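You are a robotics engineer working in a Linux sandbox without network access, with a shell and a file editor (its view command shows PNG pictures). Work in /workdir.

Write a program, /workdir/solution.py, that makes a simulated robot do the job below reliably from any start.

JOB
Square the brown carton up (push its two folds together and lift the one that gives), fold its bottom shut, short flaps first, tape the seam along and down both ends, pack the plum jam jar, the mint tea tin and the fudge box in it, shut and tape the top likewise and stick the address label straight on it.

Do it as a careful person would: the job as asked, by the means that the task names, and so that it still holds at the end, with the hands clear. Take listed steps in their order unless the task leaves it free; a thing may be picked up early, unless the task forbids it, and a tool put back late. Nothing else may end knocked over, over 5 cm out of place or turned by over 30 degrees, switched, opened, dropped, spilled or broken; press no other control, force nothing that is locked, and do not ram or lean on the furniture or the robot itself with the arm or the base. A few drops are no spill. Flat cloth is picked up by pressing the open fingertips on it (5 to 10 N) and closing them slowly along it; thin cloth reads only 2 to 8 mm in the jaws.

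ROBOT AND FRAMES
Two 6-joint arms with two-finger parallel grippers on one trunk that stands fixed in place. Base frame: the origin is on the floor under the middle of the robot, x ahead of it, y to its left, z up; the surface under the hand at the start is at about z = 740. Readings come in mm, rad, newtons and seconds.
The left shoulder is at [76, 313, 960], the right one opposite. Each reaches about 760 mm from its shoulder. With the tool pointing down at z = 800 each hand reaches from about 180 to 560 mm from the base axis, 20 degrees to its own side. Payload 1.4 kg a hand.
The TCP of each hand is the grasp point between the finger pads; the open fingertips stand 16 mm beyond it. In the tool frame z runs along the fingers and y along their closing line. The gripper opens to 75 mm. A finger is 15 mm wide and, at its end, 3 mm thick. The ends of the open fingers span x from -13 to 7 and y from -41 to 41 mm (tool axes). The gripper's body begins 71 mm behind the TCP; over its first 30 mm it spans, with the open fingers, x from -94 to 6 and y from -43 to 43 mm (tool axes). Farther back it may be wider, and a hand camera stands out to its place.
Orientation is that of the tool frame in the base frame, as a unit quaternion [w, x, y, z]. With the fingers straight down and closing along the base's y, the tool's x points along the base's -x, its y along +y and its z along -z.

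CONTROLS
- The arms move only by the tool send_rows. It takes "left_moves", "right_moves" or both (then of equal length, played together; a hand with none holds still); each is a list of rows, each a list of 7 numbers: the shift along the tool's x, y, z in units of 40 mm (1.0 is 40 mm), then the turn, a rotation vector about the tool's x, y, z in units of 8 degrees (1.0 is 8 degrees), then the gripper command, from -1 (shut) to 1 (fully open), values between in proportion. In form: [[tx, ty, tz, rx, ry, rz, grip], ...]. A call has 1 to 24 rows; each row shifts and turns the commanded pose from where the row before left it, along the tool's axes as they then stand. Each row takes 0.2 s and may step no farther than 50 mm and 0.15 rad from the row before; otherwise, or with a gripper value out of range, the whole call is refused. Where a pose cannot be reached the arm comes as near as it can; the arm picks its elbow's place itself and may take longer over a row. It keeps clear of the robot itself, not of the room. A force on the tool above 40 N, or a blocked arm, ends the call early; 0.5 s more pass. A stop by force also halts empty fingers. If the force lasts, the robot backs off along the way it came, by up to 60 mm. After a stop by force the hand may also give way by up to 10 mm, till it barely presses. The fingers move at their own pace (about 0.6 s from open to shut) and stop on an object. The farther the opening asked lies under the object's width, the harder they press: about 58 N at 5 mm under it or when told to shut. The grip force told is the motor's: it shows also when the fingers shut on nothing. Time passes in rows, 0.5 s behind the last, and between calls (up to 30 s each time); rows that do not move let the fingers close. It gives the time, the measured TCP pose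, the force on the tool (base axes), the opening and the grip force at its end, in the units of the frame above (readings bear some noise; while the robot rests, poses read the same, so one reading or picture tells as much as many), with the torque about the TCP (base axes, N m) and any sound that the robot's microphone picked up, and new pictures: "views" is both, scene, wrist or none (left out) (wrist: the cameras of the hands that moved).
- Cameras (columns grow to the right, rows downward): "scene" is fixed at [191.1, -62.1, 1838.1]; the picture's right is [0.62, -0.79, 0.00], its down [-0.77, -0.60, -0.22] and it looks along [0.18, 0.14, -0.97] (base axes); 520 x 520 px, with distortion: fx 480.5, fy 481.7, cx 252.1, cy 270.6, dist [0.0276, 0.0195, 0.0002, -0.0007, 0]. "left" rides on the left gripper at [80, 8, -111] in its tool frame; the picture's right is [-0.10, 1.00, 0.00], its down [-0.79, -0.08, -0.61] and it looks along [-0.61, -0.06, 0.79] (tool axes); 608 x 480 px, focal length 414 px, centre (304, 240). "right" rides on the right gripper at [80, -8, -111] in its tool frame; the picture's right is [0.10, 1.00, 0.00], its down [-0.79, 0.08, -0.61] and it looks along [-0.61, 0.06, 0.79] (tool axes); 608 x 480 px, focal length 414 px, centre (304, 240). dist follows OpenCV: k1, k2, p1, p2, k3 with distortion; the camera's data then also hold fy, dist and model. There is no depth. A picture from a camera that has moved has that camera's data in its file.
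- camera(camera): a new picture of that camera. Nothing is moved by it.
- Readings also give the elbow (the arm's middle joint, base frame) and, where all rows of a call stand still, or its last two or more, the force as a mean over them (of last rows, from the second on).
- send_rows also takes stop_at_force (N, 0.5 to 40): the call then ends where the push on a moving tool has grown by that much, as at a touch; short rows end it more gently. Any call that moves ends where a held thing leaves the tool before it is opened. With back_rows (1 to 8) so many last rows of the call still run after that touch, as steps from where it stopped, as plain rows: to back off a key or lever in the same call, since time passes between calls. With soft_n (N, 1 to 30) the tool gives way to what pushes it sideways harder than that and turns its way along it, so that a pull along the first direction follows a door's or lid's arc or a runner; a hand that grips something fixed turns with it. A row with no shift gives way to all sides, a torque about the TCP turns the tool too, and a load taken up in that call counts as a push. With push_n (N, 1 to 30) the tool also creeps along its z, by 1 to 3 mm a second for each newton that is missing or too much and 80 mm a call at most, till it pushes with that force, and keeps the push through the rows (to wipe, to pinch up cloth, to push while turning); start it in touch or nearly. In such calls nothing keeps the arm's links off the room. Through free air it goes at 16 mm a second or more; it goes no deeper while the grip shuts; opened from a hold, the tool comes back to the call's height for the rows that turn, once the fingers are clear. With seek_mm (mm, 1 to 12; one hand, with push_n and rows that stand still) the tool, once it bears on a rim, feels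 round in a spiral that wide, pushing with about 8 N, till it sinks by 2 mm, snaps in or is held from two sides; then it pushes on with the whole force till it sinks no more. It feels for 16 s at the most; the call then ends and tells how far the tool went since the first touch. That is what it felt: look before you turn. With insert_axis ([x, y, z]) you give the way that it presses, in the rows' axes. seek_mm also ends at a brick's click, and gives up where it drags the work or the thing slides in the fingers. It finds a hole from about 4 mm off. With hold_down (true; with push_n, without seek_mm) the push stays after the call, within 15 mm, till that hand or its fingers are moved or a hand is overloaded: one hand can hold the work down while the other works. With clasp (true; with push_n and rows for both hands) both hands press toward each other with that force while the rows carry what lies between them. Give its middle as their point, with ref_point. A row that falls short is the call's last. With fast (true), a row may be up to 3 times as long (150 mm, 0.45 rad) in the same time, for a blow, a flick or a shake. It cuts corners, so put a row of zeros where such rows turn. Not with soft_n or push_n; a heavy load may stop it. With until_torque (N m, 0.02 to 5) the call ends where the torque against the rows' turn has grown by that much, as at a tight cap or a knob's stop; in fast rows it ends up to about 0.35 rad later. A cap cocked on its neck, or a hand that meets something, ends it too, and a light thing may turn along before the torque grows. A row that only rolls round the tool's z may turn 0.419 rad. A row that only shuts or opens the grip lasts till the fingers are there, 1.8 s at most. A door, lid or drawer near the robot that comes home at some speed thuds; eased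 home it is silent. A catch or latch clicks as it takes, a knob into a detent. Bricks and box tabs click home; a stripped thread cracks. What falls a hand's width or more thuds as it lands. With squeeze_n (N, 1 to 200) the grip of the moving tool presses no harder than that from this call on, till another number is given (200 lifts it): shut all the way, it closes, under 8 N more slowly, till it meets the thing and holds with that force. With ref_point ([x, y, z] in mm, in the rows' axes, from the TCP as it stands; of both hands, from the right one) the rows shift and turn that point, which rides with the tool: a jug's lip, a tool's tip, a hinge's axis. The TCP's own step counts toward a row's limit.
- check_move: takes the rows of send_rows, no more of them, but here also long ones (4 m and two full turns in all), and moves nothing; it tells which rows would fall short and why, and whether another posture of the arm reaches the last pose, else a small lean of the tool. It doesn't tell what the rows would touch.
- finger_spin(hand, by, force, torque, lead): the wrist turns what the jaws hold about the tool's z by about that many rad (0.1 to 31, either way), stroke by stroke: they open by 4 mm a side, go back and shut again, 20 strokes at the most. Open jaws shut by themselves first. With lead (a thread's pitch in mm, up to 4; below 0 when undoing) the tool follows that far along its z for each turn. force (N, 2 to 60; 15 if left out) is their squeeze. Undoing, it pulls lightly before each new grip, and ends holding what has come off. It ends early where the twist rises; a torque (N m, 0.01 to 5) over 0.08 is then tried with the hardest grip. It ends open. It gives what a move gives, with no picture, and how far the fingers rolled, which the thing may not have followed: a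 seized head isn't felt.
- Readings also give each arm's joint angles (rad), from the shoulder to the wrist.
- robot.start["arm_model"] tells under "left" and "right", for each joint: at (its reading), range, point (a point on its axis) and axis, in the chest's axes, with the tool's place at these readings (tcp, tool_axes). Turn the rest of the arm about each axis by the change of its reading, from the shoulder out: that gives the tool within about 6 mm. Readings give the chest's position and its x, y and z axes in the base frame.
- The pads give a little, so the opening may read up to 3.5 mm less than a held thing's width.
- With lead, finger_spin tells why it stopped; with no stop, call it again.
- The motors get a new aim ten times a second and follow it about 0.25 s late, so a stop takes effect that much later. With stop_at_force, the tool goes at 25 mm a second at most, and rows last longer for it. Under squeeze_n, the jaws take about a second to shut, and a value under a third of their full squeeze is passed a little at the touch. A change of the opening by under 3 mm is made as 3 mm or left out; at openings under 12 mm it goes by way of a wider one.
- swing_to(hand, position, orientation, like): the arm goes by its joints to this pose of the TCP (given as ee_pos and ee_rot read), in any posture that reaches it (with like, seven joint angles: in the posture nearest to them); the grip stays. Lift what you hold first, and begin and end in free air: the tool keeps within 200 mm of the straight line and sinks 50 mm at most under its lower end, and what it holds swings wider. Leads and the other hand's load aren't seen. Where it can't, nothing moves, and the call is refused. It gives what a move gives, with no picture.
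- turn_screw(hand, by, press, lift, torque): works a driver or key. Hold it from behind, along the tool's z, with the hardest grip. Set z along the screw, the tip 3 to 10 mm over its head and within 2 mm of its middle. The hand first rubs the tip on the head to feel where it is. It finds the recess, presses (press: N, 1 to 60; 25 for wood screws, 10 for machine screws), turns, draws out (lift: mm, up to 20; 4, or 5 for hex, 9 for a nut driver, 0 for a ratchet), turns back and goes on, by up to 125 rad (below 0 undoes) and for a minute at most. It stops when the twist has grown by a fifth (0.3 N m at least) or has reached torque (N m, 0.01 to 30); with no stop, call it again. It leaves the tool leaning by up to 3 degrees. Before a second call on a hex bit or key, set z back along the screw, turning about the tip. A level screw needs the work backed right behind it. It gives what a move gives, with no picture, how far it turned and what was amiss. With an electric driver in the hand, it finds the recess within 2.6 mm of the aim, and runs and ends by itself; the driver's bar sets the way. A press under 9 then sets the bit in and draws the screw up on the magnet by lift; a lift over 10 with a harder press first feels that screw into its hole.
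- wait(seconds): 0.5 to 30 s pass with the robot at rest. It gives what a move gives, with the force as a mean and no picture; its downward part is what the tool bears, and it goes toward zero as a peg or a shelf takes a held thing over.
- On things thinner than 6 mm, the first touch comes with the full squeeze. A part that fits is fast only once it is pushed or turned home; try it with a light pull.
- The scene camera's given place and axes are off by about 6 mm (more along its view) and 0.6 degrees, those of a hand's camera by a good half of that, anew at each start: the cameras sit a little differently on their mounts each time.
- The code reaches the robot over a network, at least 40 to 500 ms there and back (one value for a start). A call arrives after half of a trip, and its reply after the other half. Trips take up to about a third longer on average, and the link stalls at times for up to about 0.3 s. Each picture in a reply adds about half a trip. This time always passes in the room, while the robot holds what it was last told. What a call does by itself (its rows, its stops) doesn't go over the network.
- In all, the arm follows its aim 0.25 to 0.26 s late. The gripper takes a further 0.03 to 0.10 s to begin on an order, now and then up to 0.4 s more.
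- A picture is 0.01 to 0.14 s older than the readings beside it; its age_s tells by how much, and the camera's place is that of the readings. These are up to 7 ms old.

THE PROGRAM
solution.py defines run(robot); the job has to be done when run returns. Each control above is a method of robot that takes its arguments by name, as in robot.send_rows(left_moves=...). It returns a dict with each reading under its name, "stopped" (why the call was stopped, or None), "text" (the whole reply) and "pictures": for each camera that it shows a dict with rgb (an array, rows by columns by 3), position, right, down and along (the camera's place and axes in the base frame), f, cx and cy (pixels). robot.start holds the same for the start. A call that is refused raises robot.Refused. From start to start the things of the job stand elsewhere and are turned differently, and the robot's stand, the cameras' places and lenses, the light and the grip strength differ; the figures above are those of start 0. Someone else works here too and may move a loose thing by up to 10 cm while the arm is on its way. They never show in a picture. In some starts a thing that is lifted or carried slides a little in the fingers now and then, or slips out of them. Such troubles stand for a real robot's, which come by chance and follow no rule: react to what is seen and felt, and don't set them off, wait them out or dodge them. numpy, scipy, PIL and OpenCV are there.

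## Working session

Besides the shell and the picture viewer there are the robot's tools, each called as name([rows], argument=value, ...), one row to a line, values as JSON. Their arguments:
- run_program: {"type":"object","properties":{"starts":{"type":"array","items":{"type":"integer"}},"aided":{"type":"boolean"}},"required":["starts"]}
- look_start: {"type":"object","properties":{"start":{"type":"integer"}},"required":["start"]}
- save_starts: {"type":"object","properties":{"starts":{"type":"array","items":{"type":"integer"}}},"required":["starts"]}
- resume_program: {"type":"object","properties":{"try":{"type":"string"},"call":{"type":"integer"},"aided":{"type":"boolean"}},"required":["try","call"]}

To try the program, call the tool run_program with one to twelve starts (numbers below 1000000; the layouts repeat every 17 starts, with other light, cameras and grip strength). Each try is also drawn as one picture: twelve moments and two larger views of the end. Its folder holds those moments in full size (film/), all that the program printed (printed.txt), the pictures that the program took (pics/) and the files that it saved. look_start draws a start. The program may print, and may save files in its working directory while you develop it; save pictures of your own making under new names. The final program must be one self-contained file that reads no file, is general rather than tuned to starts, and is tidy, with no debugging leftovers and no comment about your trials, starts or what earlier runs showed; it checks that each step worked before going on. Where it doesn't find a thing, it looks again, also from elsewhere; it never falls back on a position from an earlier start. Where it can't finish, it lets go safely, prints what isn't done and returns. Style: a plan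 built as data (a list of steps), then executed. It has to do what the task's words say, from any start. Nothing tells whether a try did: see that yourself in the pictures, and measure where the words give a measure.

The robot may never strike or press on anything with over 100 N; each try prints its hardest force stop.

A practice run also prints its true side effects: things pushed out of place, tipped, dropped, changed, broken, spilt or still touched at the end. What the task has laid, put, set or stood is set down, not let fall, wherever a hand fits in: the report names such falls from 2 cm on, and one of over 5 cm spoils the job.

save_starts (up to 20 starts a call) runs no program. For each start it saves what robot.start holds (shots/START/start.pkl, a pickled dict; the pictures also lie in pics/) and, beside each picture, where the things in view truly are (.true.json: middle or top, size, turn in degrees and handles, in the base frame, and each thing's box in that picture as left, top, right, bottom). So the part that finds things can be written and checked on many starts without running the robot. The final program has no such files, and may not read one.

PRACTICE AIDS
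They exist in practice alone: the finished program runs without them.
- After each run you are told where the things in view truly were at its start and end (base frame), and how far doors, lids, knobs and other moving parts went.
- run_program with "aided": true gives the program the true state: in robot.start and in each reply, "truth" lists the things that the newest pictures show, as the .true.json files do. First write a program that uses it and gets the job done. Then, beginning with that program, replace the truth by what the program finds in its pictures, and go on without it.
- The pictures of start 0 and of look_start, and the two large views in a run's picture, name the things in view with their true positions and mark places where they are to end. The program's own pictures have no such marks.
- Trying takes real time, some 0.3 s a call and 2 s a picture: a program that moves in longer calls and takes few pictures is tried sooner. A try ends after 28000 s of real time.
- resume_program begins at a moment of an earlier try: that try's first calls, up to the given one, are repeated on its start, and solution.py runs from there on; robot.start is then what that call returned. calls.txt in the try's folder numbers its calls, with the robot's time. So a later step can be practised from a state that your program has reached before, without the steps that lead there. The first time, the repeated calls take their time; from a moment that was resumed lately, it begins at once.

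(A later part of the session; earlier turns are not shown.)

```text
truly, at the end (base frame, mm): brown carton middle [274.0, -220.0, 775.0], turned -57.0 degrees; plum jam jar middle [442.0, 366.0, 778.0], turned 87.0 degrees; brown carton inside top [215.0, -247.0, 836.0], turned -57.0 degrees; mint tea tin middle [449.0, 470.0, 779.0], turned 87.0 degrees; fudge box middle [531.0, 415.0, 764.0], turned 89.0 degrees; address label middle [461.0, -262.0, 815.0], turned -76.0 degrees; brown carton back wall middle [347.0, -343.0, 824.0], turned to 171.9 degrees (shut 90.0, open 0.0); brown carton back top flap middle [416.0, -293.0, 848.0], turned to -0.0 degrees (shut 90.0, open 0.0); brown carton back bottom flap middle [277.0, -394.0, 801.0], turned to -1.0 degrees (shut 90.0, open 0.0); brown carton front top flap middle [343.0, -170.0, 800.0], turned to 1.3 degrees (shut 90.0, open 0.0); brown carton left wall middle [250.0, -191.0, 783.0], turned to 8.1 degrees (shut 90.0, open 0.0); brown carton left top flap middle [316.0, -143.0, 806.0], turned to -0.6 degrees (shut 90.0, open 0.0); blue tape gun middle [361.0, -456.0, 769.0], turned -9.0 degrees; brown carton front bottom flap middle [204.0, -271.0, 752.0], turned to 1.1 degrees (shut 90.0, open 0.0); brown carton left bottom flap middle [183.0, -239.0, 761.0], turned to -0.5 degrees (shut 90.0, open 0.0); label feeder middle [486.0, -255.0, 777.0], turned -76.0 degrees
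truly, parts that move: brown carton back wall turns from 90 (shut) to 0 (open) degrees: 178 at the start, 142.1 to 178 on the way, 171.9 at the end; brown carton back bottom flap turns from 90 (shut) to 0 (open) degrees: 0 at the start, -1 to 0.2 on the way, -1 at the end; brown carton back top flap turns from 90 (shut) to 0 (open) degrees: 0 at the start, 0 to 0 on the way, -0 at the end; brown carton front bottom flap turns from 90 (shut) to 0 (open) degrees: 0 at the start, 0 to 1.1 on the way, 1.1 at the end; brown carton left wall turns from 90 (shut) to 0 (open) degrees: 2 at the start, 2 to 37.9 on the way, 8.1 at the end; brown carton left bottom flap turns from 90 (shut) to 0 (open) degrees: 0 at the start, -0.5 to 1.9 on the way, -0.5 at the end; brown carton front top flap turns from 90 (shut) to 0 (open) degrees: 0 at the start, 0 to 1.3 on the way, 1.3 at the end; brown carton left top flap turns from 90 (shut) to 0 (open) degrees: 0 at the start, -0.6 to 0 on the way, -0.6 at the end
trouble as I look at the work: the carton does not stand as it should
trouble as I look at the work: the carton does not stand as it should
I could not lift the fold that gives: I cannot see how the work stands. Not done: lift the fold that gives; push the folds together; set the carton square; stand the carton bottom up; fold the bottom's near short flap; crease the bottom's near short flap; fold the bottom's far short flap; fold the bottom's first long flap; fold the bottom's second long flap; bring the bottom within the tape gun's reach; tape the bottom; lay the tape gun down; turn the carton on its end; turn the carton open end up; spread flaps that lean in; pack the fudge box; pack the plum jam jar; pack the mint tea tin; fold the top's near short flap; crease the top's near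 short flap; fold the top's far short flap; fold the top's first long flap; fold the top's second long flap; bring the top within the tape gun's reach; tape the top; lay the tape gun down; put the tape gun back; stick the label on; make way for the tray; put the tray back; take the hands away.

start 406: the program ran to its end; ended at 477 s after 222 calls; force stops 0; side effects: none; picture: runs/111_start406/film.png
truly, at the start (base frame, mm): brown carton middle [354.0, 110.0, 742.0], turned -110.0 degrees; plum jam jar middle [383.0, 449.0, 778.0], turned -59.0 degrees; brown carton inside top [312.0, 126.0, 818.0], turned -110.0 degrees; mint tea tin middle [438.0, 359.0, 779.0], turned -59.0 degrees; fudge box middle [339.0, 357.0, 764.0], turned -57.0 degrees; address label middle [405.0, -262.0, 815.0], turned -97.0 degrees; brown carton back wall middle [303.0, -31.0, 751.0], turned to 178.0 degrees (shut 90.0, open 0.0); brown carton back bottom flap middle [219.0, 0.0, 751.0], turned to 0.0 degrees (shut 90.0, open 0.0); brown carton back top flap middle [386.0, -61.0, 751.0], turned to 0.0 degrees (shut 90.0, open 0.0); brown carton front bottom flap middle [270.0, 141.0, 742.0], turned to 0.0 degrees (shut 90.0, open 0.0); brown carton left wall middle [366.0, 143.0, 748.0], turned to 2.0 degrees (shut 90.0, open 0.0); brown carton left bottom flap middle [286.0, 172.0, 748.0], turned to 0.0 degrees (shut 90.0, open 0.0); brown carton front top flap middle [437.0, 80.0, 742.0], turned to 0.0 degrees (shut 90.0, open 0.0); brown carton left top flap middle [446.0, 114.0, 748.0], turned to 0.0 degrees (shut 90.0, open 0.0); gift tray middle [377.0, 381.0, 746.0], turned -59.0 degrees; label feeder middle [431.0, -265.0, 777.0], turned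 -97.0 degrees
truly, at the end (base frame, mm): plum jam jar middle [383.0, 449.0, 778.0], turned -59.0 degrees; brown carton inside top [400.0, 96.0, 818.0], turned -111.0 degrees; mint tea tin middle [438.0, 359.0, 779.0], turned -59.0 degrees; fudge box middle [339.0, 357.0, 764.0], turned -57.0 degrees; address label middle [405.0, -262.0, 815.0], turned -97.0 degrees; blue tape gun middle [313.0, -430.0, 769.0], turned -8.0 degrees; gift tray middle [377.0, 381.0, 746.0], turned -59.0 degrees; label feeder middle [431.0, -265.0, 777.0], turned -97.0 degrees; brown carton left bottom flap middle [375.0, 144.0, 748.0], turned to 0.0 degrees (shut 90.0, open 0.0); brown carton front bottom flap middle [359.0, 112.0, 742.0], turned to 0.0 degrees (shut 90.0, open 0.0); brown carton right wall middle [376.0, -93.0, 744.0], turned to 2.0 degrees (shut 90.0, open 0.0); brown carton left wall middle [455.0, 113.0, 748.0], turned to 2.0 degrees (shut 90.0, open 0.0)
truly, parts that move: brown carton back wall turns from 90 (shut) to 0 (open) degrees: 178 at the start, 178 to 178 on the way, 178 at the end; brown carton back bottom flap turns from 90 (shut) to 0 (open) degrees: 0 at the start, 0 to 0 on the way, 0 at the end; brown carton back top flap turns from 90 (shut) to 0 (open) degrees: 0 at the start, 0 to 0 on the way, 0 at the end; brown carton front bottom flap turns from 90 (shut) to 0 (open) degrees: 0 at the start, 0 to 0 on the way, 0 at the end; brown carton left wall turns from 90 (shut) to 0 (open) degrees: 2 at the start, 2 to 2 on the way, 2 at the end; brown carton left bottom flap turns from 90 (shut) to 0 (open) degrees: 0 at the start, 0 to 0 on the way, 0 at the end; brown carton front top flap turns from 90 (shut) to 0 (open) degrees: 0 at the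 start, 0 to 0 on the way, 0 at the end; brown carton left top flap turns from 90 (shut) to 0 (open) degrees: 0 at the start, 0 to 0 on the way, 0 at the end
trouble as I lift the fold that gives: the arm fell short of its way
trouble as I lift the fold that gives: the arm fell short of its way
trouble as I lift the fold that gives: the arm fell short of its way
trouble as I lift the fold that gives: the arm fell short of its way
trouble as I lift the fold that gives: the arm fell short of its way
trouble as I lift the fold that gives: the arm fell short of its way
trouble as I lift the fold that gives: the arm fell short of its way
I could not lift the fold that gives: the arm fell short of its way. Not done: lift the fold that gives; push the folds together; set the carton square; stand the carton bottom up; fold the bottom's near short flap; crease the bottom's near short flap; fold the bottom's far short flap; fold the bottom's first long flap; fold the bottom's second long flap; bring the bottom within the tape gun's reach; tape the bottom; lay the tape gun down; turn the carton on its end; turn the carton open end up; spread flaps that lean in; pack the fudge box; pack the plum jam jar; pack the mint tea tin; fold the top's near short flap; crease the top's near short flap; fold the top's far short flap; fold the top's first long flap; fold the top's second long flap; bring the top within the tape gun's reach; tape the top; lay the tape gun down; put the tape gun back; stick the label on; make way for the tray; put the tray back; take the hands away.

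start 407: the program ran to its end; ended at 1622 s after 724 calls; force stops 0; side effects: none; picture: runs/111_start407/film.png
truly, at the start (base frame, mm): brown carton middle [451.0, -6.0, 742.0], turned -93.0 degrees; plum jam jar middle [617.0, 356.0, 778.0], turned -118.0 degrees; brown carton inside top [406.0, -4.0, 818.0], turned -93.0 degrees; mint tea tin middle [567.0, 263.0, 779.0], turned -118.0 degrees; fudge box middle [516.0, 348.0, 764.0], turned -116.0 degrees; address label middle [460.0, -367.0, 815.0], turned -88.0 degrees; brown carton back bottom flap middle [355.0, -152.0, 751.0], turned to 0.0 degrees (shut 90.0, open 0.0); brown carton front bottom flap middle [362.0, -2.0, 742.0], turned to 0.0 degrees (shut 90.0, open 0.0); brown carton left bottom flap middle [367.0, 33.0, 748.0], turned to 0.0 degrees (shut 90.0, open 0.0); brown carton back wall middle [443.0, -156.0, 751.0], turned to 178.0 degrees (shut 90.0, open 0.0); brown carton left wall middle [452.0, 29.0, 748.0], turned to 2.0 degrees (shut 90.0, open 0.0); brown carton back top flap middle [532.0, -160.0, 751.0], turned to 0.0 degrees (shut 90.0, open 0.0); brown carton front top flap middle [539.0, -11.0, 742.0], turned to 0.0 degrees (shut 90.0, open 0.0); brown carton left top flap middle [537.0, 25.0, 748.0], turned to 0.0 degrees (shut 90.0, open 0.0); label feeder middle [486.0, -366.0, 777.0], turned -88.0 degrees; gift tray middle [556.0, 326.0, 746.0], turned -118.0 degrees
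truly, at the end (base frame, mm): brown carton middle [439.0, -23.0, 792.0], turned 163.0 degrees; address label middle [452.0, 24.0, 845.0], turned -108.0 degrees; brown carton right top flap middle [390.0, 74.0, 839.0], turned to 90.0 degrees (shut 90.0, open 0.0); brown carton front top flap middle [450.0, 14.0, 843.0], turned to 90.3 degrees (shut 90.0, open 0.0); brown carton back top flap middle [471.0, 88.0, 843.0], turned to 90.3 degrees (shut 90.0, open 0.0); brown carton right wall middle [354.0, 85.0, 792.0], turned to 88.8 degrees (shut 90.0, open 0.0); brown carton back wall middle [482.0, 125.0, 792.0], turned to 91.2 degrees (shut 90.0, open 0.0); brown carton left top flap middle [531.0, 28.0, 839.0], turned to 89.9 degrees (shut 90.0, open 0.0); brown carton left wall middle [567.0, 18.0, 792.0], turned to 88.8 degrees (shut 90.0, open 0.0); label feeder middle [486.0, -366.0, 777.0], turned -88.0 degrees; gift tray middle [556.0, 326.0, 746.0], turned -118.0 degrees
truly, parts that move: brown carton back bottom flap turns from 90 (shut) to 0 (open) degrees: 0 at the start, -9.9 to 90.3 on the way, 90 at the end; brown carton front bottom flap turns from 90 (shut) to 0 (open) degrees: 0 at the start, -1.5 to 90.3 on the way, 90 at the end; brown carton left bottom flap turns from 90 (shut) to 0 (open) degrees: 0 at the start, 0 to 163.4 on the way, 89.7 at the end; brown carton back wall turns from 90 (shut) to 0 (open) degrees: 178 at the start, 45 to 178 on the way, 91.2 at the end; brown carton left wall turns from 90 (shut) to 0 (open) degrees: 2 at the start, 2 to 135 on the way, 88.8 at the end; brown carton back top flap turns from 90 (shut) to 0 (open) degrees: 0 at the start, -1.8 to 90.3 on the way, 90.3 at the end; brown carton front top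 flap turns from 90 (shut) to 0 (open) degrees: 0 at the start, -2.6 to 90.3 on the way, 90.3 at the end; brown carton left top flap turns from 90 (shut) to 0 (open) degrees: 0 at the start, 0 to 108.5 on the way, 89.9 at the end
The carton is packed, taped and labelled.

start 408: the program ran to its end; ended at 1786 s after 740 calls; force stops 0; side effects: none; picture: runs/111_start408/film.png
truly, at the start (base frame, mm): brown carton middle [376.0, 7.0, 742.0], turned -97.0 degrees; plum jam jar middle [562.0, 210.0, 778.0], turned 177.0 degrees; brown carton inside top [332.0, 12.0, 818.0], turned -97.0 degrees; mint tea tin middle [457.0, 216.0, 779.0], turned 177.0 degrees; fudge box middle [512.0, 298.0, 764.0], turned 179.0 degrees; address label middle [516.0, -343.0, 815.0], turned -106.0 degrees; brown carton back bottom flap middle [269.0, -131.0, 751.0], turned to 0.0 degrees (shut 90.0, open 0.0); brown carton back wall middle [357.0, -142.0, 751.0], turned to 178.0 degrees (shut 90.0, open 0.0); brown carton back top flap middle [445.0, -153.0, 751.0], turned to 0.0 degrees (shut 90.0, open 0.0); brown carton front bottom flap middle [288.0, 18.0, 742.0], turned to 0.0 degrees (shut 90.0, open 0.0); brown carton left bottom flap middle [296.0, 52.0, 748.0], turned to 0.0 degrees (shut 90.0, open 0.0); brown carton left wall middle [381.0, 41.0, 748.0], turned to 2.0 degrees (shut 90.0, open 0.0); brown carton front top flap middle [464.0, -5.0, 742.0], turned to 0.0 degrees (shut 90.0, open 0.0); brown carton left top flap middle [465.0, 31.0, 748.0], turned to 0.0 degrees (shut 90.0, open 0.0); label feeder middle [541.0, -350.0, 777.0], turned -106.0 degrees
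truly, at the end (base frame, mm): brown carton middle [496.0, 90.0, 792.0], turned -19.0 degrees; address label middle [466.0, -10.0, 845.0], turned -108.0 degrees; brown carton left top flap middle [403.0, 41.0, 839.0], turned to 90.0 degrees (shut 90.0, open 0.0); brown carton back top flap middle [462.0, -20.0, 843.0], turned to 90.3 degrees (shut 90.0, open 0.0); brown carton front top flap middle [484.0, 54.0, 843.0], turned to 90.3 degrees (shut 90.0, open 0.0); brown carton left wall middle [367.0, 52.0, 792.0], turned to 88.7 degrees (shut 90.0, open 0.0); brown carton back wall middle [450.0, -57.0, 792.0], turned to 91.3 degrees (shut 90.0, open 0.0); brown carton right top flap middle [542.0, -7.0, 839.0], turned to 89.9 degrees (shut 90.0, open 0.0); brown carton back bottom flap middle [462.0, -20.0, 742.0], turned to 90.0 degrees (shut 90.0, open 0.0); gift tray middle [509.0, 253.0, 746.0], turned 177.0 degrees; brown carton right wall middle [579.0, -19.0, 792.0], turned to 88.7 degrees (shut 90.0, open 0.0); label feeder middle [541.0, -350.0, 777.0], turned -106.0 degrees
truly, parts that move: brown carton back bottom flap turns from 90 (shut) to 0 (open) degrees: 0 at the start, -11.3 to 90.3 on the way, 90 at the end; brown carton back wall turns from 90 (shut) to 0 (open) degrees: 178 at the start, 45 to 178 on the way, 91.3 at the end; brown carton back top flap turns from 90 (shut) to 0 (open) degrees: 0 at the start, -2.4 to 90.3 on the way, 90.3 at the end; brown carton front bottom flap turns from 90 (shut) to 0 (open) degrees: 0 at the start, 0 to 90.3 on the way, 90 at the end; brown carton left bottom flap turns from 90 (shut) to 0 (open) degrees: 0 at the start, 0 to 103.7 on the way, 89.7 at the end; brown carton left wall turns from 90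 (shut) to 0 (open) degrees: 2 at the start, 2 to 135 on the way, 88.7 at the end; brown carton front top flap turns from 90 (shut) to 0 (open) degrees: 0 at the start, -1.7 to 90.3 on the way, 90.3 at the end; brown carton left top flap turns from 90 (shut) to 0 (open) degrees: 0 at the start, 0 to 161.9 on the way, 90 at the end
The carton is packed, taped and labelled.

start 409: the program ran to its end; ended at 1612 s after 737 calls; force stops 0; side effects: none; picture: runs/111_start409/film.png
truly, at the start (base frame, mm): brown carton middle [375.0, 33.0, 742.0], turned -79.0 degrees; plum jam jar middle [619.0, 331.0, 778.0], turned -176.0 degrees; brown carton inside top [331.0, 24.0, 818.0], turned -79.0 degrees; mint tea tin middle [515.0, 325.0, 779.0], turned -176.0 degrees; fudge box middle [559.0, 413.0, 764.0], turned -174.0 degrees; address label middle [470.0, -307.0, 815.0], turned -81.0 degrees; brown carton front bottom flap middle [287.0, 16.0, 742.0], turned to 0.0 degrees (shut 90.0, open 0.0); brown carton back bottom flap middle [317.0, -131.0, 751.0], turned to 0.0 degrees (shut 90.0, open 0.0); brown carton left bottom flap middle [284.0, 51.0, 748.0], turned to 0.0 degrees (shut 90.0, open 0.0); brown carton right bottom flap middle [327.0, -165.0, 744.0], turned to -0.0 degrees (shut 90.0, open 0.0); brown carton back wall middle [404.0, -114.0, 751.0], turned to 178.0 degrees (shut 90.0, open 0.0); brown carton left wall middle [368.0, 67.0, 748.0], turned to 2.0 degrees (shut 90.0, open 0.0); brown carton right wall middle [411.0, -149.0, 744.0], turned to 2.0 degrees (shut 90.0, open 0.0); brown carton front top flap middle [462.0, 50.0, 742.0], turned to 0.0 degrees (shut 90.0, open 0.0); brown carton left top flap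 middle [451.0, 84.0, 748.0], turned to 0.0 degrees (shut 90.0, open 0.0); brown carton back top flap middle [491.0, -97.0, 751.0], turned to 0.0 degrees (shut 90.0, open 0.0)
truly, at the end (base frame, mm): brown carton middle [469.0, 115.0, 792.0], turned -20.0 degrees; address label middle [442.0, 16.0, 845.0], turned -111.0 degrees; brown carton left top flap middle [375.0, 68.0, 839.0], turned to 90.0 degrees (shut 90.0, open 0.0); brown carton back top flap middle [433.0, 5.0, 843.0], turned to 90.3 degrees (shut 90.0, open 0.0); brown carton front top flap middle [456.0, 79.0, 843.0], turned to 90.3 degrees (shut 90.0, open 0.0); brown carton left wall middle [339.0, 81.0, 792.0], turned to 88.4 degrees (shut 90.0, open 0.0); brown carton back wall middle [419.0, -31.0, 792.0], turned to 91.6 degrees (shut 90.0, open 0.0); brown carton right top flap middle [513.0, 16.0, 839.0], turned to 90.0 degrees (shut 90.0, open 0.0); brown carton right wall middle [549.0, 4.0, 792.0], turned to 88.4 degrees (shut 90.0, open 0.0); label feeder middle [495.0, -303.0, 777.0], turned -81.0 degrees; gift tray middle [562.0, 368.0, 746.0], turned -176.0 degrees
truly, parts that move: brown carton front bottom flap turns from 90 (shut) to 0 (open) degrees: 0 at the start, 0 to 90.3 on the way, 90.2 at the end; brown carton back bottom flap turns from 90 (shut) to 0 (open) degrees: 0 at the start, -11.2 to 90.3 on the way, 90 at the end; brown carton left bottom flap turns from 90 (shut) to 0 (open) degrees: 0 at the start, 0 to 103.8 on the way, 89.8 at the end; brown carton right bottom flap turns from 90 (shut) to 0 (open) degrees: -0 at the start, -0 to 162.9 on the way, 89.7 at the end; brown carton back wall turns from 90 (shut) to 0 (open) degrees: 178 at the start, 45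 to 178 on the way, 91.6 at the end; brown carton left wall turns from 90 (shut) to 0 (open) degrees: 2 at the start, 2 to 135 on the way, 88.4 at the end; brown carton right wall turns from 90 (shut) to 0 (open) degrees: 2 at the start, 2 to 135 on the way, 88.4 at the end; brown carton front top flap turns from 90 (shut) to 0 (open) degrees: 0 at the start, -0.8 to 90.3 on the way, 90.3 at the end
The carton is packed, taped and labelled.

start 410: the program ran to its end; ended at 1670 s after 783 calls; force stops 0; side effects: none; picture: runs/111_start410/film.png
truly, at the start (base frame, mm): brown carton middle [463.0, 69.0, 742.0], turned -70.0 degrees; plum jam jar middle [590.0, 291.0, 778.0], turned 120.0 degrees; brown carton inside top [421.0, 54.0, 818.0], turned -70.0 degrees; mint tea tin middle [537.0, 382.0, 779.0], turned 120.0 degrees; fudge box middle [635.0, 381.0, 764.0], turned 122.0 degrees; address label middle [523.0, -301.0, 815.0], turned -90.0 degrees; brown carton front bottom flap middle [379.0, 39.0, 742.0], turned to 0.0 degrees (shut 90.0, open 0.0); brown carton left bottom flap middle [371.0, 73.0, 748.0], turned to 0.0 degrees (shut 90.0, open 0.0); brown carton back bottom flap middle [430.0, -103.0, 751.0], turned to 0.0 degrees (shut 90.0, open 0.0); brown carton left wall middle [451.0, 102.0, 748.0], turned to 2.0 degrees (shut 90.0, open 0.0); brown carton back wall middle [514.0, -73.0, 751.0], turned to 178.0 degrees (shut 90.0, open 0.0); brown carton left top flap middle [531.0, 130.0, 748.0], turned to 0.0 degrees (shut 90.0, open 0.0); brown carton front top flap middle [547.0, 99.0, 742.0], turned to 0.0 degrees (shut 90.0, open 0.0); brown carton back top flap middle [597.0, -42.0, 751.0], turned to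 0.0 degrees (shut 90.0, open 0.0); label feeder middle [549.0, -301.0, 777.0], turned -90.0 degrees
truly, at the end (base frame, mm): brown carton middle [505.0, 92.0, 792.0], turned -21.0 degrees; address label middle [472.0, -6.0, 845.0], turned -111.0 degrees; brown carton left top flap middle [412.0, 46.0, 839.0], turned to 90.0 degrees (shut 90.0, open 0.0); brown carton back top flap middle [470.0, -18.0, 843.0], turned to 90.3 degrees (shut 90.0, open 0.0); brown carton left wall middle [376.0, 58.0, 792.0], turned to 87.5 degrees (shut 90.0, open 0.0); brown carton front top flap middle [491.0, 56.0, 843.0], turned to 90.3 degrees (shut 90.0, open 0.0); brown carton back wall middle [456.0, -54.0, 792.0], turned to 92.5 degrees (shut 90.0, open 0.0); brown carton right top flap middle [549.0, -9.0, 839.0], turned to 90.0 degrees (shut 90.0, open 0.0); brown carton back bottom flap middle [470.0, -18.0, 742.0], turned to 90.0 degrees (shut 90.0, open 0.0); brown carton right wall middle [585.0, -21.0, 792.0], turned to 87.5 degrees (shut 90.0, open 0.0); label feeder middle [549.0, -301.0, 777.0], turned -90.0 degrees; gift tray middle [596.0, 359.0, 746.0], turned 120.0 degrees
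truly, parts that move: brown carton front bottom flap turns from 90 (shut) to 0 (open) degrees: 0 at the start, 0 to 90.3 on the way, 90 at the end; brown carton left bottom flap turns from 90 (shut) to 0 (open) degrees: 0 at the start, -0.1 to 106.5 on the way, 89.7 at the end; brown carton back bottom flap turns from 90 (shut) to 0 (open) degrees: 0 at the start, -11.6 to 90.3 on the way, 90 at the end; brown carton left wall turns from 90 (shut) to 0 (open) degrees: 2 at the start, 2 to 135 on the way, 87.5 at the end; brown carton back wall turns from 90 (shut) to 0 (open) degrees: 178 at the start, 45 to 178 on the way, 92.5 at the end; brown carton left top flap turns from 90 (shut) to 0 (open) degrees: 0 at the start, 0 to 156.1 on the way, 90 at the end; brown carton front top flap turns from 90 (shut) to 0 (open) degrees: 0 at the start, -0.7 to 90.3 on the way, 90.3 at the end; brown carton back top flap turns from 90 (shut) to 0 (open) degrees: 0 at the start, -1.3 to 90.3 on the way, 90.3 at the end
trouble as I pack the plum jam jar: the plum jam jar slipped out of the fingers
The carton is packed, taped and labelled.

start 411: the program ran to its end; ended at 1837 s after 723 calls; force stops 0; side effects: none; picture: runs/111_start411/film.png
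truly, at the start (base frame, mm): brown carton middle [466.0, 23.0, 742.0], turned -114.0 degrees; plum jam jar middle [590.0, 258.0, 778.0], turned 178.0 degrees; brown carton inside top [426.0, 41.0, 818.0], turned -114.0 degrees; mint tea tin middle [485.0, 262.0, 779.0], turned 178.0 degrees; fudge box middle [538.0, 345.0, 764.0], turned -180.0 degrees; address label middle [534.0, -308.0, 815.0], turned -95.0 degrees; brown carton back bottom flap middle [324.0, -78.0, 751.0], turned to 0.0 degrees (shut 90.0, open 0.0); brown carton back wall middle [405.0, -114.0, 751.0], turned to 178.0 degrees (shut 90.0, open 0.0); brown carton front bottom flap middle [385.0, 59.0, 742.0], turned to 0.0 degrees (shut 90.0, open 0.0); brown carton left bottom flap middle [403.0, 90.0, 748.0], turned to 0.0 degrees (shut 90.0, open 0.0); brown carton back top flap middle [486.0, -150.0, 751.0], turned to 0.0 degrees (shut 90.0, open 0.0); brown carton left wall middle [481.0, 55.0, 748.0], turned to 2.0 degrees (shut 90.0, open 0.0); brown carton front top flap middle [547.0, -14.0, 742.0], turned to 0.0 degrees (shut 90.0, open 0.0); brown carton left top flap middle [558.0, 20.0, 748.0], turned to 0.0 degrees (shut 90.0, open 0.0); gift tray middle [536.0, 300.0, 746.0], turned 178.0 degrees; label feeder middle [560.0, -310.0, 777.0], turned -95.0 degrees
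truly, at the end (base frame, mm): brown carton middle [484.0, 137.0, 792.0], turned -14.0 degrees; address label middle [460.0, 38.0, 845.0], turned -105.0 degrees; brown carton left top flap middle [395.0, 81.0, 839.0], turned to 90.0 degrees (shut 90.0, open 0.0); brown carton back top flap middle [458.0, 24.0, 843.0], turned to 90.2 degrees (shut 90.0, open 0.0); brown carton front top flap middle [475.0, 100.0, 843.0], turned to 90.3 degrees (shut 90.0, open 0.0); brown carton left wall middle [358.0, 90.0, 792.0], turned to 88.9 degrees (shut 90.0, open 0.0); brown carton back wall middle [449.0, -13.0, 792.0], turned to 91.1 degrees (shut 90.0, open 0.0); brown carton right top flap middle [538.0, 43.0, 839.0], turned to 89.9 degrees (shut 90.0, open 0.0); brown carton right wall middle [575.0, 34.0, 792.0], turned to 88.9 degrees (shut 90.0, open 0.0); gift tray middle [536.0, 300.0, 746.0], turned 178.0 degrees; label feeder middle [560.0, -310.0, 777.0], turned -95.0 degrees; carton leaflet middle [748.0, -185.0, 873.0], turned -89.0 degrees
truly, parts that move: brown carton back bottom flap turns from 90 (shut) to 0 (open) degrees: 0 at the start, -11.7 to 90.3 on the way, 90 at the end; brown carton back wall turns from 90 (shut) to 0 (open) degrees: 178 at the start, 45 to 178 on the way, 91.1 at the end; brown carton front bottom flap turns from 90 (shut) to 0 (open) degrees: 0 at the start, 0 to 90.3 on the way, 90 at the end; brown carton left bottom flap turns from 90 (shut) to 0 (open) degrees: 0 at the start, 0 to 103.9 on the way, 89.7 at the end; brown carton back top flap turns from 90 (shut) to 0 (open) degrees: 0 at the start, -1.5 to 90.3 on the way, 90.2 at the end; brown carton left wall turns from 90 (shut) to 0 (open) degrees: 2 at the start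, 2 to 135 on the way, 88.9 at the end; brown carton front top flap turns from 90 (shut) to 0 (open) degrees: 0 at the start, 0 to 90.3 on the way, 90.3 at the end; brown carton left top flap turns from 90 (shut) to 0 (open) degrees: 0 at the start, 0 to 160.5 on the way, 90 at the end
The carton is packed, taped and labelled.
```

```bash
cd /workdir && ls runs/111_start400 runs/111_start400/film | head -40; cp -r src old/src_2200
```

```text
runs/111_start400:
calls.txt
film
film.png
pics
printed.txt
solution.py

runs/111_start400/film:
00_0s.png
01_42s.png
02_85s.png
03_162s.png
04_232s.png
05_325s.png
06_437s.png
07_552s.png
08_696s.png
09_838s.png
10_979s.png
11_1093s.png
```

View /workdir/runs/111_start405/film.png

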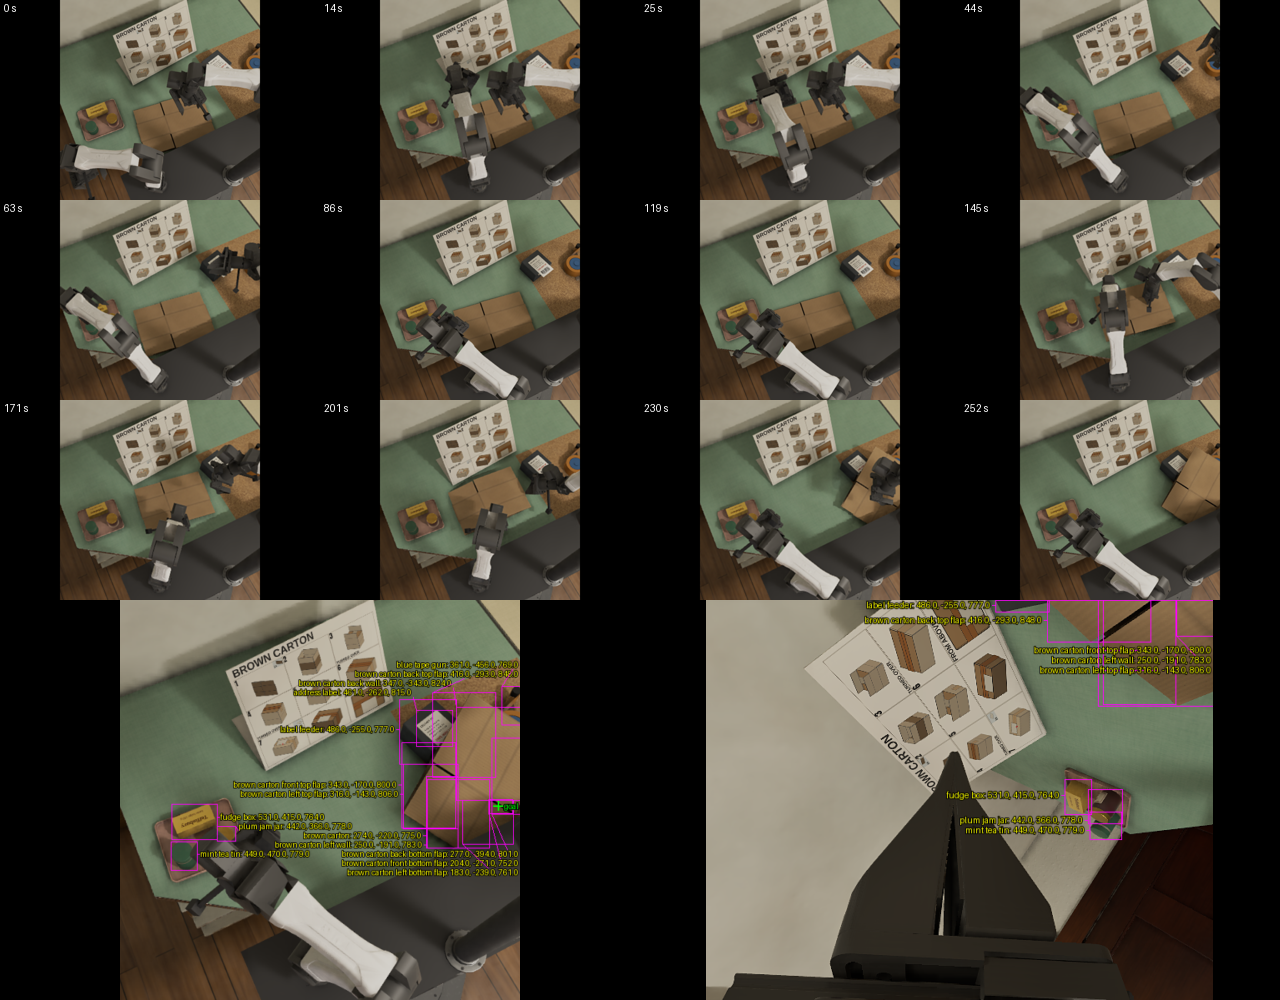

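```bash
cd /workdir && head -c 1500 runs/111_start405/calls.txt; echo; tail -25 runs/111_start405/calls.txt | cut -c1-260; ls runs/111_start405/pics | wc -l; cat exp/dev.py | head -120
```

```text
1 0.8 s swing_to
2 1.7 s swing_to
3 1.9 s camera
4 4.7 s send_rows
5 4.8 s camera
6 6.7 s send_rows
7 6.9 s camera
8 9.7 s send_rows
9 9.8 s camera
10 13.6 s send_rows
11 13.7 s camera
12 15.7 s send_rows
13 15.9 s camera
14 18.5 s send_rows
15 18.6 s camera
16 21.0 s send_rows
17 21.2 s camera
18 24.8 s send_rows
19 24.9 s camera
20 29.9 s send_rows
21 30.1 s camera
22 32.9 s send_rows
23 33.0 s camera
24 37.2 s send_rows
25 37.3 s camera
26 39.9 s send_rows
27 40.0 s camera
28 44.0 s send_rows
29 44.2 s camera
30 46.6 s send_rows
31 46.7 s camera
32 51.5 s send_rows
33 51.6 s camera
34 55.1 s send_rows
35 55.2 s camera
36 57.6 s send_rows
37 57.8 s camera
38 59.3 s send_rows
39 59.5 s camera
40 63.1 s send_rows
41 63.2 s camera
42 68.7 s send_rows
43 68.8 s camera
44 73.4 s send_rows
45 76.9 s send_rows
46 77.0 s camera
47 77.3 s camera
48 85.9 s camera
49 117.1 s send_rows
50 118.6 s send_rows
51 118.8 s camera
52 119.0 s camera
53 119.3 s camera
54 122.1 s send_rows
55 122.2 s camera
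56 125.2 s send_rows
57 125.4 s camera
58 135.2 s send_rows
59 139.8 s send_rows
60 145.3 s send_rows
61 147.6 s send_rows
62 150.1 s send_rows
63 153.1 s send_rows
64 158.2 s send_rows
65 158.4 s camera
66 158.6 s camera
67 158.9 s camera
68 161.9 s send_rows
69 162.0 s camera
70 164.6 s send_rows
71 164.7 s camera
72 171.0 s send_rows
73 174.4 s send_rows
74 175.7 s send_rows
75 176.7 s send_rows
76 177.8 s send_rows
77 179.8 s send_rows
78 181.6 s send_rows
79 182.6 s send_rows
80 183.7 s 
84 191.3 s send_rows
85 196.8 s send_rows
86 198.6 s send_rows
87 201.5 s send_rows
88 204.3 s send_rows
89 207.6 s send_rows
90 211.5 s send_rows
91 211.7 s camera
92 211.9 s camera
93 212.1 s camera
94 215.8 s send_rows
95 215.9 s camera
96 218.7 s send_rows
97 218.9 s camera
98 229.7 s send_rows
99 232.1 s send_rows
100 232.3 s camera
101 232.5 s camera
102 232.8 s camera
103 236.4 s send_rows
104 236.6 s camera
105 239.3 s send_rows
106 239.5 s camera
107 249.9 s send_rows
108 252.4 s send_rows
94

# ================================================================ development only
import pickle, json, os, time, traceback
np.set_printoptions(precision=1,suppress=True,linewidth=170)
_log=open('out.txt','w')
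def print(*a): _log.write(' '.join(str(x) for x in a)+'\n'); _log.flush()
RESUME=None
_tr=open('trace.txt','w')
class Spy:
    def __init__(s,robot,n): s.robot=robot; s.start=robot.start; s.n=n; s.log=[]; s.Refused=robot.Refused; s.last=robot.start
    def __getattr__(s,name):
        def f(**kw):
            r=getattr(s.robot,name)(**kw); s.n+=1; s.last=r
            s.log.append(dict(n=s.n,name=name,r={k:v for k,v in r.items() if k!='pictures'}))
            if 'left_joint angles' in r and s.job:
                import sys; fr=sys._getframe(1)
                while fr.f_code.co_name in('call','move','grip','grasp','ease','<dictcomp>'): fr=fr.f_back
                o=f'{s.n} {fr.f_code.co_name}:{fr.f_lineno} t{r["time_s"]:.0f}'
                for h,a in s.job.arms.items():
                    a.read(r)
                    if h+'_moves' in kw or kw.get('hand')==h or name=='wait': o+=f' {h[0]} {apply(a.pose,TOE)} F{a.effort(TOE)} w{a.width:.0f}'
                s.log[-1]['order']={h:(ik(h,a.command),a.heading.copy(),ik(h,a.aim)-a.offset) for h,a in s.job.arms.items()}
                _tr.write(' '.join(o.split())+'\n'); _tr.flush()
            if r.get('stopped'): print('  STOP',s.n,r['stopped'][:150])
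            for l in r.get('text','').split('\n')[1:]:
                if ':' not in l[:50] and l.strip() or 'sound' in l or 'heard' in l and not re.fullmatch('heard: (rip,? ?)+',l.strip()): print('  NOTE',s.n,l[:150])
            return r
        return f
class _P(pickle.Pickler):
    def reducer_override(s,o):
        if isinstance(o,type) and globals().get(o.__name__) is o and o.__module__==Spy.__module__: return (_cls,(o.__name__,))
        return NotImplemented
    def persistent_id(s,o): return '_cls' if o is _cls else None
def _cls(n): return globals()[n]
class _U(pickle.Unpickler):
    def persistent_load(s,p): return _cls
def mark(job,name):
    d=dict(job.__dict__); d.pop('robot'); d.pop('left',0); d.pop('kinds',0); d['views']=d['views'] if name=='1' else []; d['_base']=dict(BASE_SHIFT)
    with open(f'state_{name}.pkl','wb') as f: _P(f).dump((job.robot.n,d))
    print('== mark',name,'call',job.robot.n,'t',[e['r']['time_s'] for e in [{'r':{'time_s':0}}]+job.robot.log if 'time_s' in e['r']][-1],'real %.0f'%(time.time()-_t0))
def _rundir(run):
    import glob
    n,_,s=str(run).partition('_')
    return glob.glob(f'/workdir/runs/{int(n):03d}_'+(f'start{s}' if s else '*'))[0]
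def load_state(run,name):
    return _U(open(_rundir(run)+f'/state_{name}.pkl','rb')).load()
def call_time(run,name):
    return float(re.search(r'== mark %s call \d+ t (\S+)'%name,open(_rundir(run)+'/out.txt').read())[1])
_t0=time.time()
def show(job,*hs):
    for h in hs or HANDS:
        a=job.arms[h]; print('  ',job.robot.n,h[0],'tip',a.tip,'e',a.pose[:3,3]-a.aim[:3,3],rotvec(a.pose[:3,:3]@a.aim[:3,:3].T),'F',a.effort(),'w',a.width)
def truth(job,cam='scene'):
    return {t['name']:t for t in job.call('camera',camera=cam).get('truth',[])}
def angles(t):
    o=[]
    for n,e in t.items():
        if n=='brown carton': o.append('C%s y%s t%s'%([int(x) for x in e['centre']],e['yaw'],e['tilt']))
        elif n.startswith('brown carton') and 'now' in e and (abs(e['now'])>3 or 'wall' in n) and n[13:]!='back wall': o.append(''.join(w[0] for w in n.split()[2:])+'=%d'%e['now'])
    print('     A',' '.join(sorted(o)))
def run(robot):
    job=JOB(robot); job.robot=Spy(robot,0); job.robot.job=job
    if RESUME:
        job.robot.n,d=load_state(*min(RESUME,key=lambda r:abs(call_time(*r)-robot.start['time_s']))); job.__dict__.update(d); job.tray_home=d.get('tray_home'); BASE_SHIFT.update(d['_base'])
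        for n,g in getattr(job,"goods",{}).items(): g.nudge=0; g.way=[k for k in goods_to_pack() if k.name==n][0].way
    try: main(job)
    except Exception: print(traceback.format_exc()[-900:])
    finally: pickle.dump(job.robot.log,open('log.pkl','wb'))
JOB=Body
def step(f,job,*a):
    try: return f(job,*a)
    except Failed as e:
        if not globals().get('DRY'): raise
        print('# dry',f.__name__,e)
```

```bash
cd /workdir && cat src/square.py
```

```text
# ---------------------------------------------------------------- squaring the carton

TABLE_FRICTION = 0.55
FLAP_END = HALF_DEPTH[0] + FLAP
LOOSE, LOOSENED, PAST_SQUARE, FULLY_BENT, WALL_SPRING = 8.0, 44.0, 104.0, 138.0, 45.0
CREASE_FORCE, ASTRIDE = 5.0, 60.0
BUT_CARTON = dict(but=("arm", "carton"), touching=("table",))


def lying(place, shear):
    return Carton(lying_pose(place, shear), shear)


def along_short_wall(shear, radius=SHORT, out=BOARD):
    """A point on the short wall that rises, in the frame of the wall that lies on the table."""
    return vec(0, -LONG / 2 - radius * cos(shear) - out * sin(shear), TABLE + BOARD + radius * sin(shear) - out * cos(shear))


def to_far_fold(shear):
    return unit(vec(0, LONG + SHORT * cos(shear), -SHORT * sin(shear)))


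def drag(way):
    return 5 * (1.1 * TABLE_FRICTION * unit(way[2] - way[1] + 1e-6) - Z)


def plan_slide(job, carton, goal):
    start, end, paths = flat(*carton.base()), flat(*goal), {}
    for share in (0.25, 0.5, 0.75):
        job.need_room(lying(carton.base() * (1 - share) + goal * share, 2).shapes(), 0, 0.3)
    job.worth -= norm((goal - carton.base()) / (400, 400, 80))
    top = TABLE + 2 * BOARD + SHORT * sin(carton.shear) * vec(0.2, 1)
    for hand, y, z in zip(HANDS, (80, -150), top):
        spots = np.array([[apply(F, (x, y, z + up)) for F, up in ((start, 50), (start, 0), (end, 0), (end, 50))]
                          for x in (0, 45, 95)])
        options = touch_at(spots[:, None], Z, ATTITUDES[:, None]).reshape(-1, 4, 4, 4)
        other = body("left", ik("left", paths["left"]), 0).reshape(-1, 4) if paths else None
        paths[hand] = job.best(hand, options, 0, np.add.outer((0, 0.2, 0.5), LEAN / 60).ravel(), other=other, push=drag(spots[0]),
                               but=("carton",) if paths else ("arm", "carton"), touching=("table",))
    return paths


def slide(job, goal):
    """Press on the flat carton with both hands and draw it to the goal."""
    paths = plan_slide(job, job.carton, goal)
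    job.reach({h: P[0] for h, P in paths.items()}, 0)
    job.move(step=8, hold=1, **{h: [P[1], loaded(h, P[1], -5 * Z), *loaded(h, P[1:3], drag(P[:, :3, 3]))] for h, P in paths.items()})
    job.move(step=12, **{h: [loaded(h, P[2], -3 * Z), P[2], P[3]] for h, P in paths.items()})
    job.expect(lying(goal, 2))


def feel_beside(job, outward, **poses):
    """Set the fingertips on the table beside the carton; one that lands on the carton is set down farther out."""
    job.reach({h: shifted(T, 40 * Z) for h, T in poses.items()}, 0)
    landed = job.feel_down(**poses)
    high = {h: apply(T, TOE)[2] > TABLE + 8.5 for h, T in landed.items()}
    if any(high.values()):
        job.move(step=8, **{h: shifted(T, 20 * Z) for h, T in landed.items()})
        landed = job.feel_down(**{h: shifted(T, 8 * high[h] * outward[h]) for h, T in poses.items()})
    return landed.values()


def plan_loosening(job, carton):
    F = flat(*carton.base())
    slant, lean, side = grid((17, 22, 27, 32), range(0, 61, 10), (1, -1))
    pin = apply(F, (-FLAP_END - 9, -15, TABLE + 3))
    options = shifted(toes(pin, F[:3, 0], slant, lean, side)[:, None], [0 * Z, -12 * F[:3, 0], 40 * Z])
    left, *_ = job.best("left", options, 0, abs(slant - 27) / 20 + abs(lean - 15) / 100, want=12, push=np.outer((-11, 0, 0), Z), **BUT_CARTON)
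    along, slant, lean, side = grid((-34, -20), (21, 28, 35, 42), range(0, 61, 10), (1, -1))
    folds = apply(F, vec(0, -LONG / 2 - SHORT - 10, TABLE + 3) + np.outer(along, X))
    right, _ = job.best("right", shifted(toes(folds, F[:3, 1], slant, lean, side)[:, None], [0 * Z, 40 * Z]), 0,
                        abs(slant - 42) / 30 + abs(lean - 10) / 60 + abs(along + 20) / 100, want=12, **BUT_CARTON)
    job.need_table(pin, folds[0])
    return dict(left=left, right=right)


def loosen(job):
    """Dead flat, the folds only lock when pushed: hold the lower flap by its bare rim and raise the free fold."""
    ahead, across = flat(*job.carton.base())[:3, :2].T
    left, right = feel_beside(job, dict(left=-ahead, right=-across), **plan_loosening(job, job.carton))
    job.move(step=6, left=[shifted(left, 6 * Z), shifted(left, 6 * Z - 12 * ahead)], right=[shifted(right, 2 * Z)] * 2)
    job.ease(left=shifted(left, 6 * Z + 3 * ahead))
    job.move(step=3, hold=1, left=shifted(left, 6 * Z + 15 * ahead))
    pin = pose(job.arms["left"].pose[:3, 3] - 3 * Z + 3 * ahead, left[:3, :3])
    job.move(step=4, hold=1, left=[pin, loaded("left", pin, ahead - 11 * Z, TOE)])
    pinned = 0.3 < (apply(job.arms["left"].pose, TOE) - apply(left, TOE))[2] < 6.5
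    right = shifted(right, 1.5 * Z + 9 * across)
    turn = flat(0, 0, bearing(ahead))[:3, :3]

    def lifted(shear):
        push = min(2 + shear / 6, 6) * turn @ to_far_fold(shear)
        way = turn @ (along_short_wall(shear) - along_short_wall(2))
        return loaded("right", shifted(right, way), push + Z, TOE), loaded("left", pin, ahead - 11 * Z - push * vec(0.5, 0.5, 0), TOE)

    if pinned:
        job.move(step=3, right=right)
        arc = [lifted(s) for s in np.linspace(2, LOOSENED, 8)]
        job.move(step=6, hold=3, right=[a[0] for a in arc], left=[a[1] for a in arc])
        job.move(step=10, right=[a[0] for a in arc[:1:-1]], left=[a[1] for a in arc[:1:-1]])
    job.move(step=10, left=[pin, shifted(pin, 6 * Z - 15 * ahead), shifted(pin, 50 * Z - 25 * ahead)],
             right=[shifted(right, 20 * Z - 5 * across), shifted(right, 25 * Z - 10 * across), shifted(right, 60 * Z - 10 * across)])
    if not pinned:
        raise Failed("the fingertip missed the lower flap's rim")
    job.expect(lying(job.carton.base(), 14))


def plan_stop(job, carton):
    """The left hand's pose with its fingertips on the table behind the fold that is to stay."""
    F = flat(*carton.base())
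    stop = apply(F, (-15, LONG / 2 + 8, TABLE + 3))
    job.need_table(stop)
    slant, lean, side = grid((22, 30, 38, 46), range(0, 61, 10), (1, -1))
    options = shifted(toes(stop, -F[:3, 1], slant, lean, side)[:, None], [0 * Z, 40 * Z])
    return job.best("left", options, 0, abs(slant - 42) / 25 + lean / 100, want=12, push=np.outer((1, 0), -9 * Z - 4 * F[:3, 1]),
                    **BUT_CARTON)[0]


def bend_against_stop(job, stop, way, opening, pushes):
    """Set the left hand down as a stop, and push the free fold along its way; gives the left hand's way back."""
    stop, = feel_beside(job, dict(left=rz(job.carton.base()[2]) @ Y), left=stop)
    job.move(step=8, left=loaded("left", stop, -9 * Z, TOE))
    job.reach(dict(right=way[0]), opening)
    job.ease(right=way[1])
    job.move(step=7, hold=1, right=loaded("right", way[2:], pushes, TOE),
             left=[loaded("left", stop, -9 * Z - min(norm(push[:2]), 4) * 0.6 * unit(push * (1, 1, 0)), TOE) for push in pushes])
    return [stop, shifted(stop @ pose(-15 * Z), 5 * Z), stop @ pose(-70 * Z)]


def across_carton(carton, sizes, dips):
    """Forces towards the fold that stays."""
    return np.c_[0 * sizes, sizes * cos(dips), -sizes * sin(dips)] @ rz(carton.base()[2]).T


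def plan_pushing(job, carton):
    F = flat(*carton.base())
    shears = np.linspace(carton.shear, PAST_SQUARE, int(PAST_SQUARE - carton.shear) // 7 + 2)
    for s in shears[::-5]:
        job.need_room(lying(carton.base(), s).shapes(), -5, 5 / len(shears))
    spots = [along_short_wall(s) + vec(-15, 1, -12) if s < 90 else along_short_wall(s, SHORT - 12) - 15 * X for s in shears]
    spots = apply(F, [spots[0] + (0, -14, 45), spots[0] - 14 * Y] + spots)
    spots[:, 2] = np.maximum(spots[:, 2], TABLE + 6)
    slant, lean, side = grid((2, 8, 14, 20), range(0, 61, 10), (1, -1))
    options = np.stack([toes(p, F[:3, 1], slant, lean, side) for p in spots], 1)
    way = job.best("right", options, 0, abs(slant - 14) / 20 + abs(lean - 10) / 100, want=12, **BUT_CARTON)
    return plan_stop(job, carton), way, shears


def push_folds(job):
    """One hand stops a fold; the other pushes the opposite fold towards it and lifts it till the carton is square."""
    stop, way, shears = plan_pushing(job, job.carton)
    sizes = np.interp(shears, (shears[0], shears[0] + 25, 100), (2, 6.5, 5.5))
    away = bend_against_stop(job, stop, way, 0, across_carton(job.carton, sizes, np.interp(shears, (0, 90, 104), (-4, 27, 39))))
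    job.call("wait", seconds=3)
    back = shifted(way[2:][shears > shears[-1] - 62][::-1], rz(job.carton.base()[2]) @ Y * -4)
    job.move(step=8, right=[*back, shifted(back[-1], rz(job.carton.base()[2]) @ (0, -15, 45))])
    job.move(step=10, left=away)
    job.expect(lying(job.carton.base(), 55))


def plan_setting(job, carton):
    """The right hand's lower finger pushes the short wall up; past square the upper one comes to bear on the top."""
    F = flat(*carton.base())
    shears = np.r_[np.linspace(min(carton.shear, 80), 88, 4), 96, PAST_SQUARE, 115, 126, FULLY_BENT]
    for s in shears[3::2]:
        job.need_room(lying(carton.base(), s).shapes(), -5, 0.6)
    dips = np.interp(shears, (35, 55, 88, 100, 135), (28, 40, 45, 63, 71))
    spots = [along_short_wall(s, SHORT - 25) + vec(-15, ASTRIDE / 2 * sin(dip), ASTRIDE / 2 * cos(dip)) for s, dip in zip(shears, dips)]
    lean, side = grid(range(0, 61, 10), (1, -1))
    options = np.stack([toes(apply(F, p), F[:3, 1], 90 - dip + 0 * lean, lean, side) for p, dip in zip(spots, dips)], 1)
    start = shifted(options[:, 0], F[:3, :3] @ (along_short_wall(shears[0], 0, 8) - along_short_wall(shears[0], 0, 0)))
    options = np.concatenate([np.stack([shifted(start, F[:3, :3] @ vec(0, -cos(dips[0]), sin(dips[0])) * 65), start], 1), options], 1)
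    way = job.best("right", options, ASTRIDE, abs(lean - 10) / 100, want=12, **BUT_CARTON)
    return plan_stop(job, carton), way, shears


def set_square(job):
    """The creases spring back, so bend the carton well past square; pressed steeply, it then stays without the stop."""
    stop, way, shears = plan_setting(job, job.carton)
    dips, n = np.interp(shears, (55, 88, 100), (-10, 25, 76)), np.sum(shears <= PAST_SQUARE)
    sizes = CREASE_FORCE / np.maximum(cos(dips - shears + 90), 0.53)
    pushes = across_carton(job.carton, sizes * np.clip((shears - shears[0] + 5) / WALL_SPRING, 0, 1), dips)
    away = bend_against_stop(job, stop, way[:n + 2], ASTRIDE, pushes[:n])
    job.move(step=10, left=away)
    job.expect(lying(job.carton.base(), PAST_SQUARE))
    job.park("left")
    job.move(step=7, hold=1, right=loaded("right", way[n + 2:], pushes[n:], TOE))
    job.call("wait", seconds=10)
    easing = loaded("right", way[2:], pushes * np.clip((shears - FULLY_BENT) / WALL_SPRING + 1, 0, 1)[:, None], TOE)[3:]
    job.move(step=8, right=[*easing[::-1], shifted(easing[0], rz(job.carton.base()[2]) @ (0, -45, 35))])
    job.expect(lying(job.carton.base(), 90))
```

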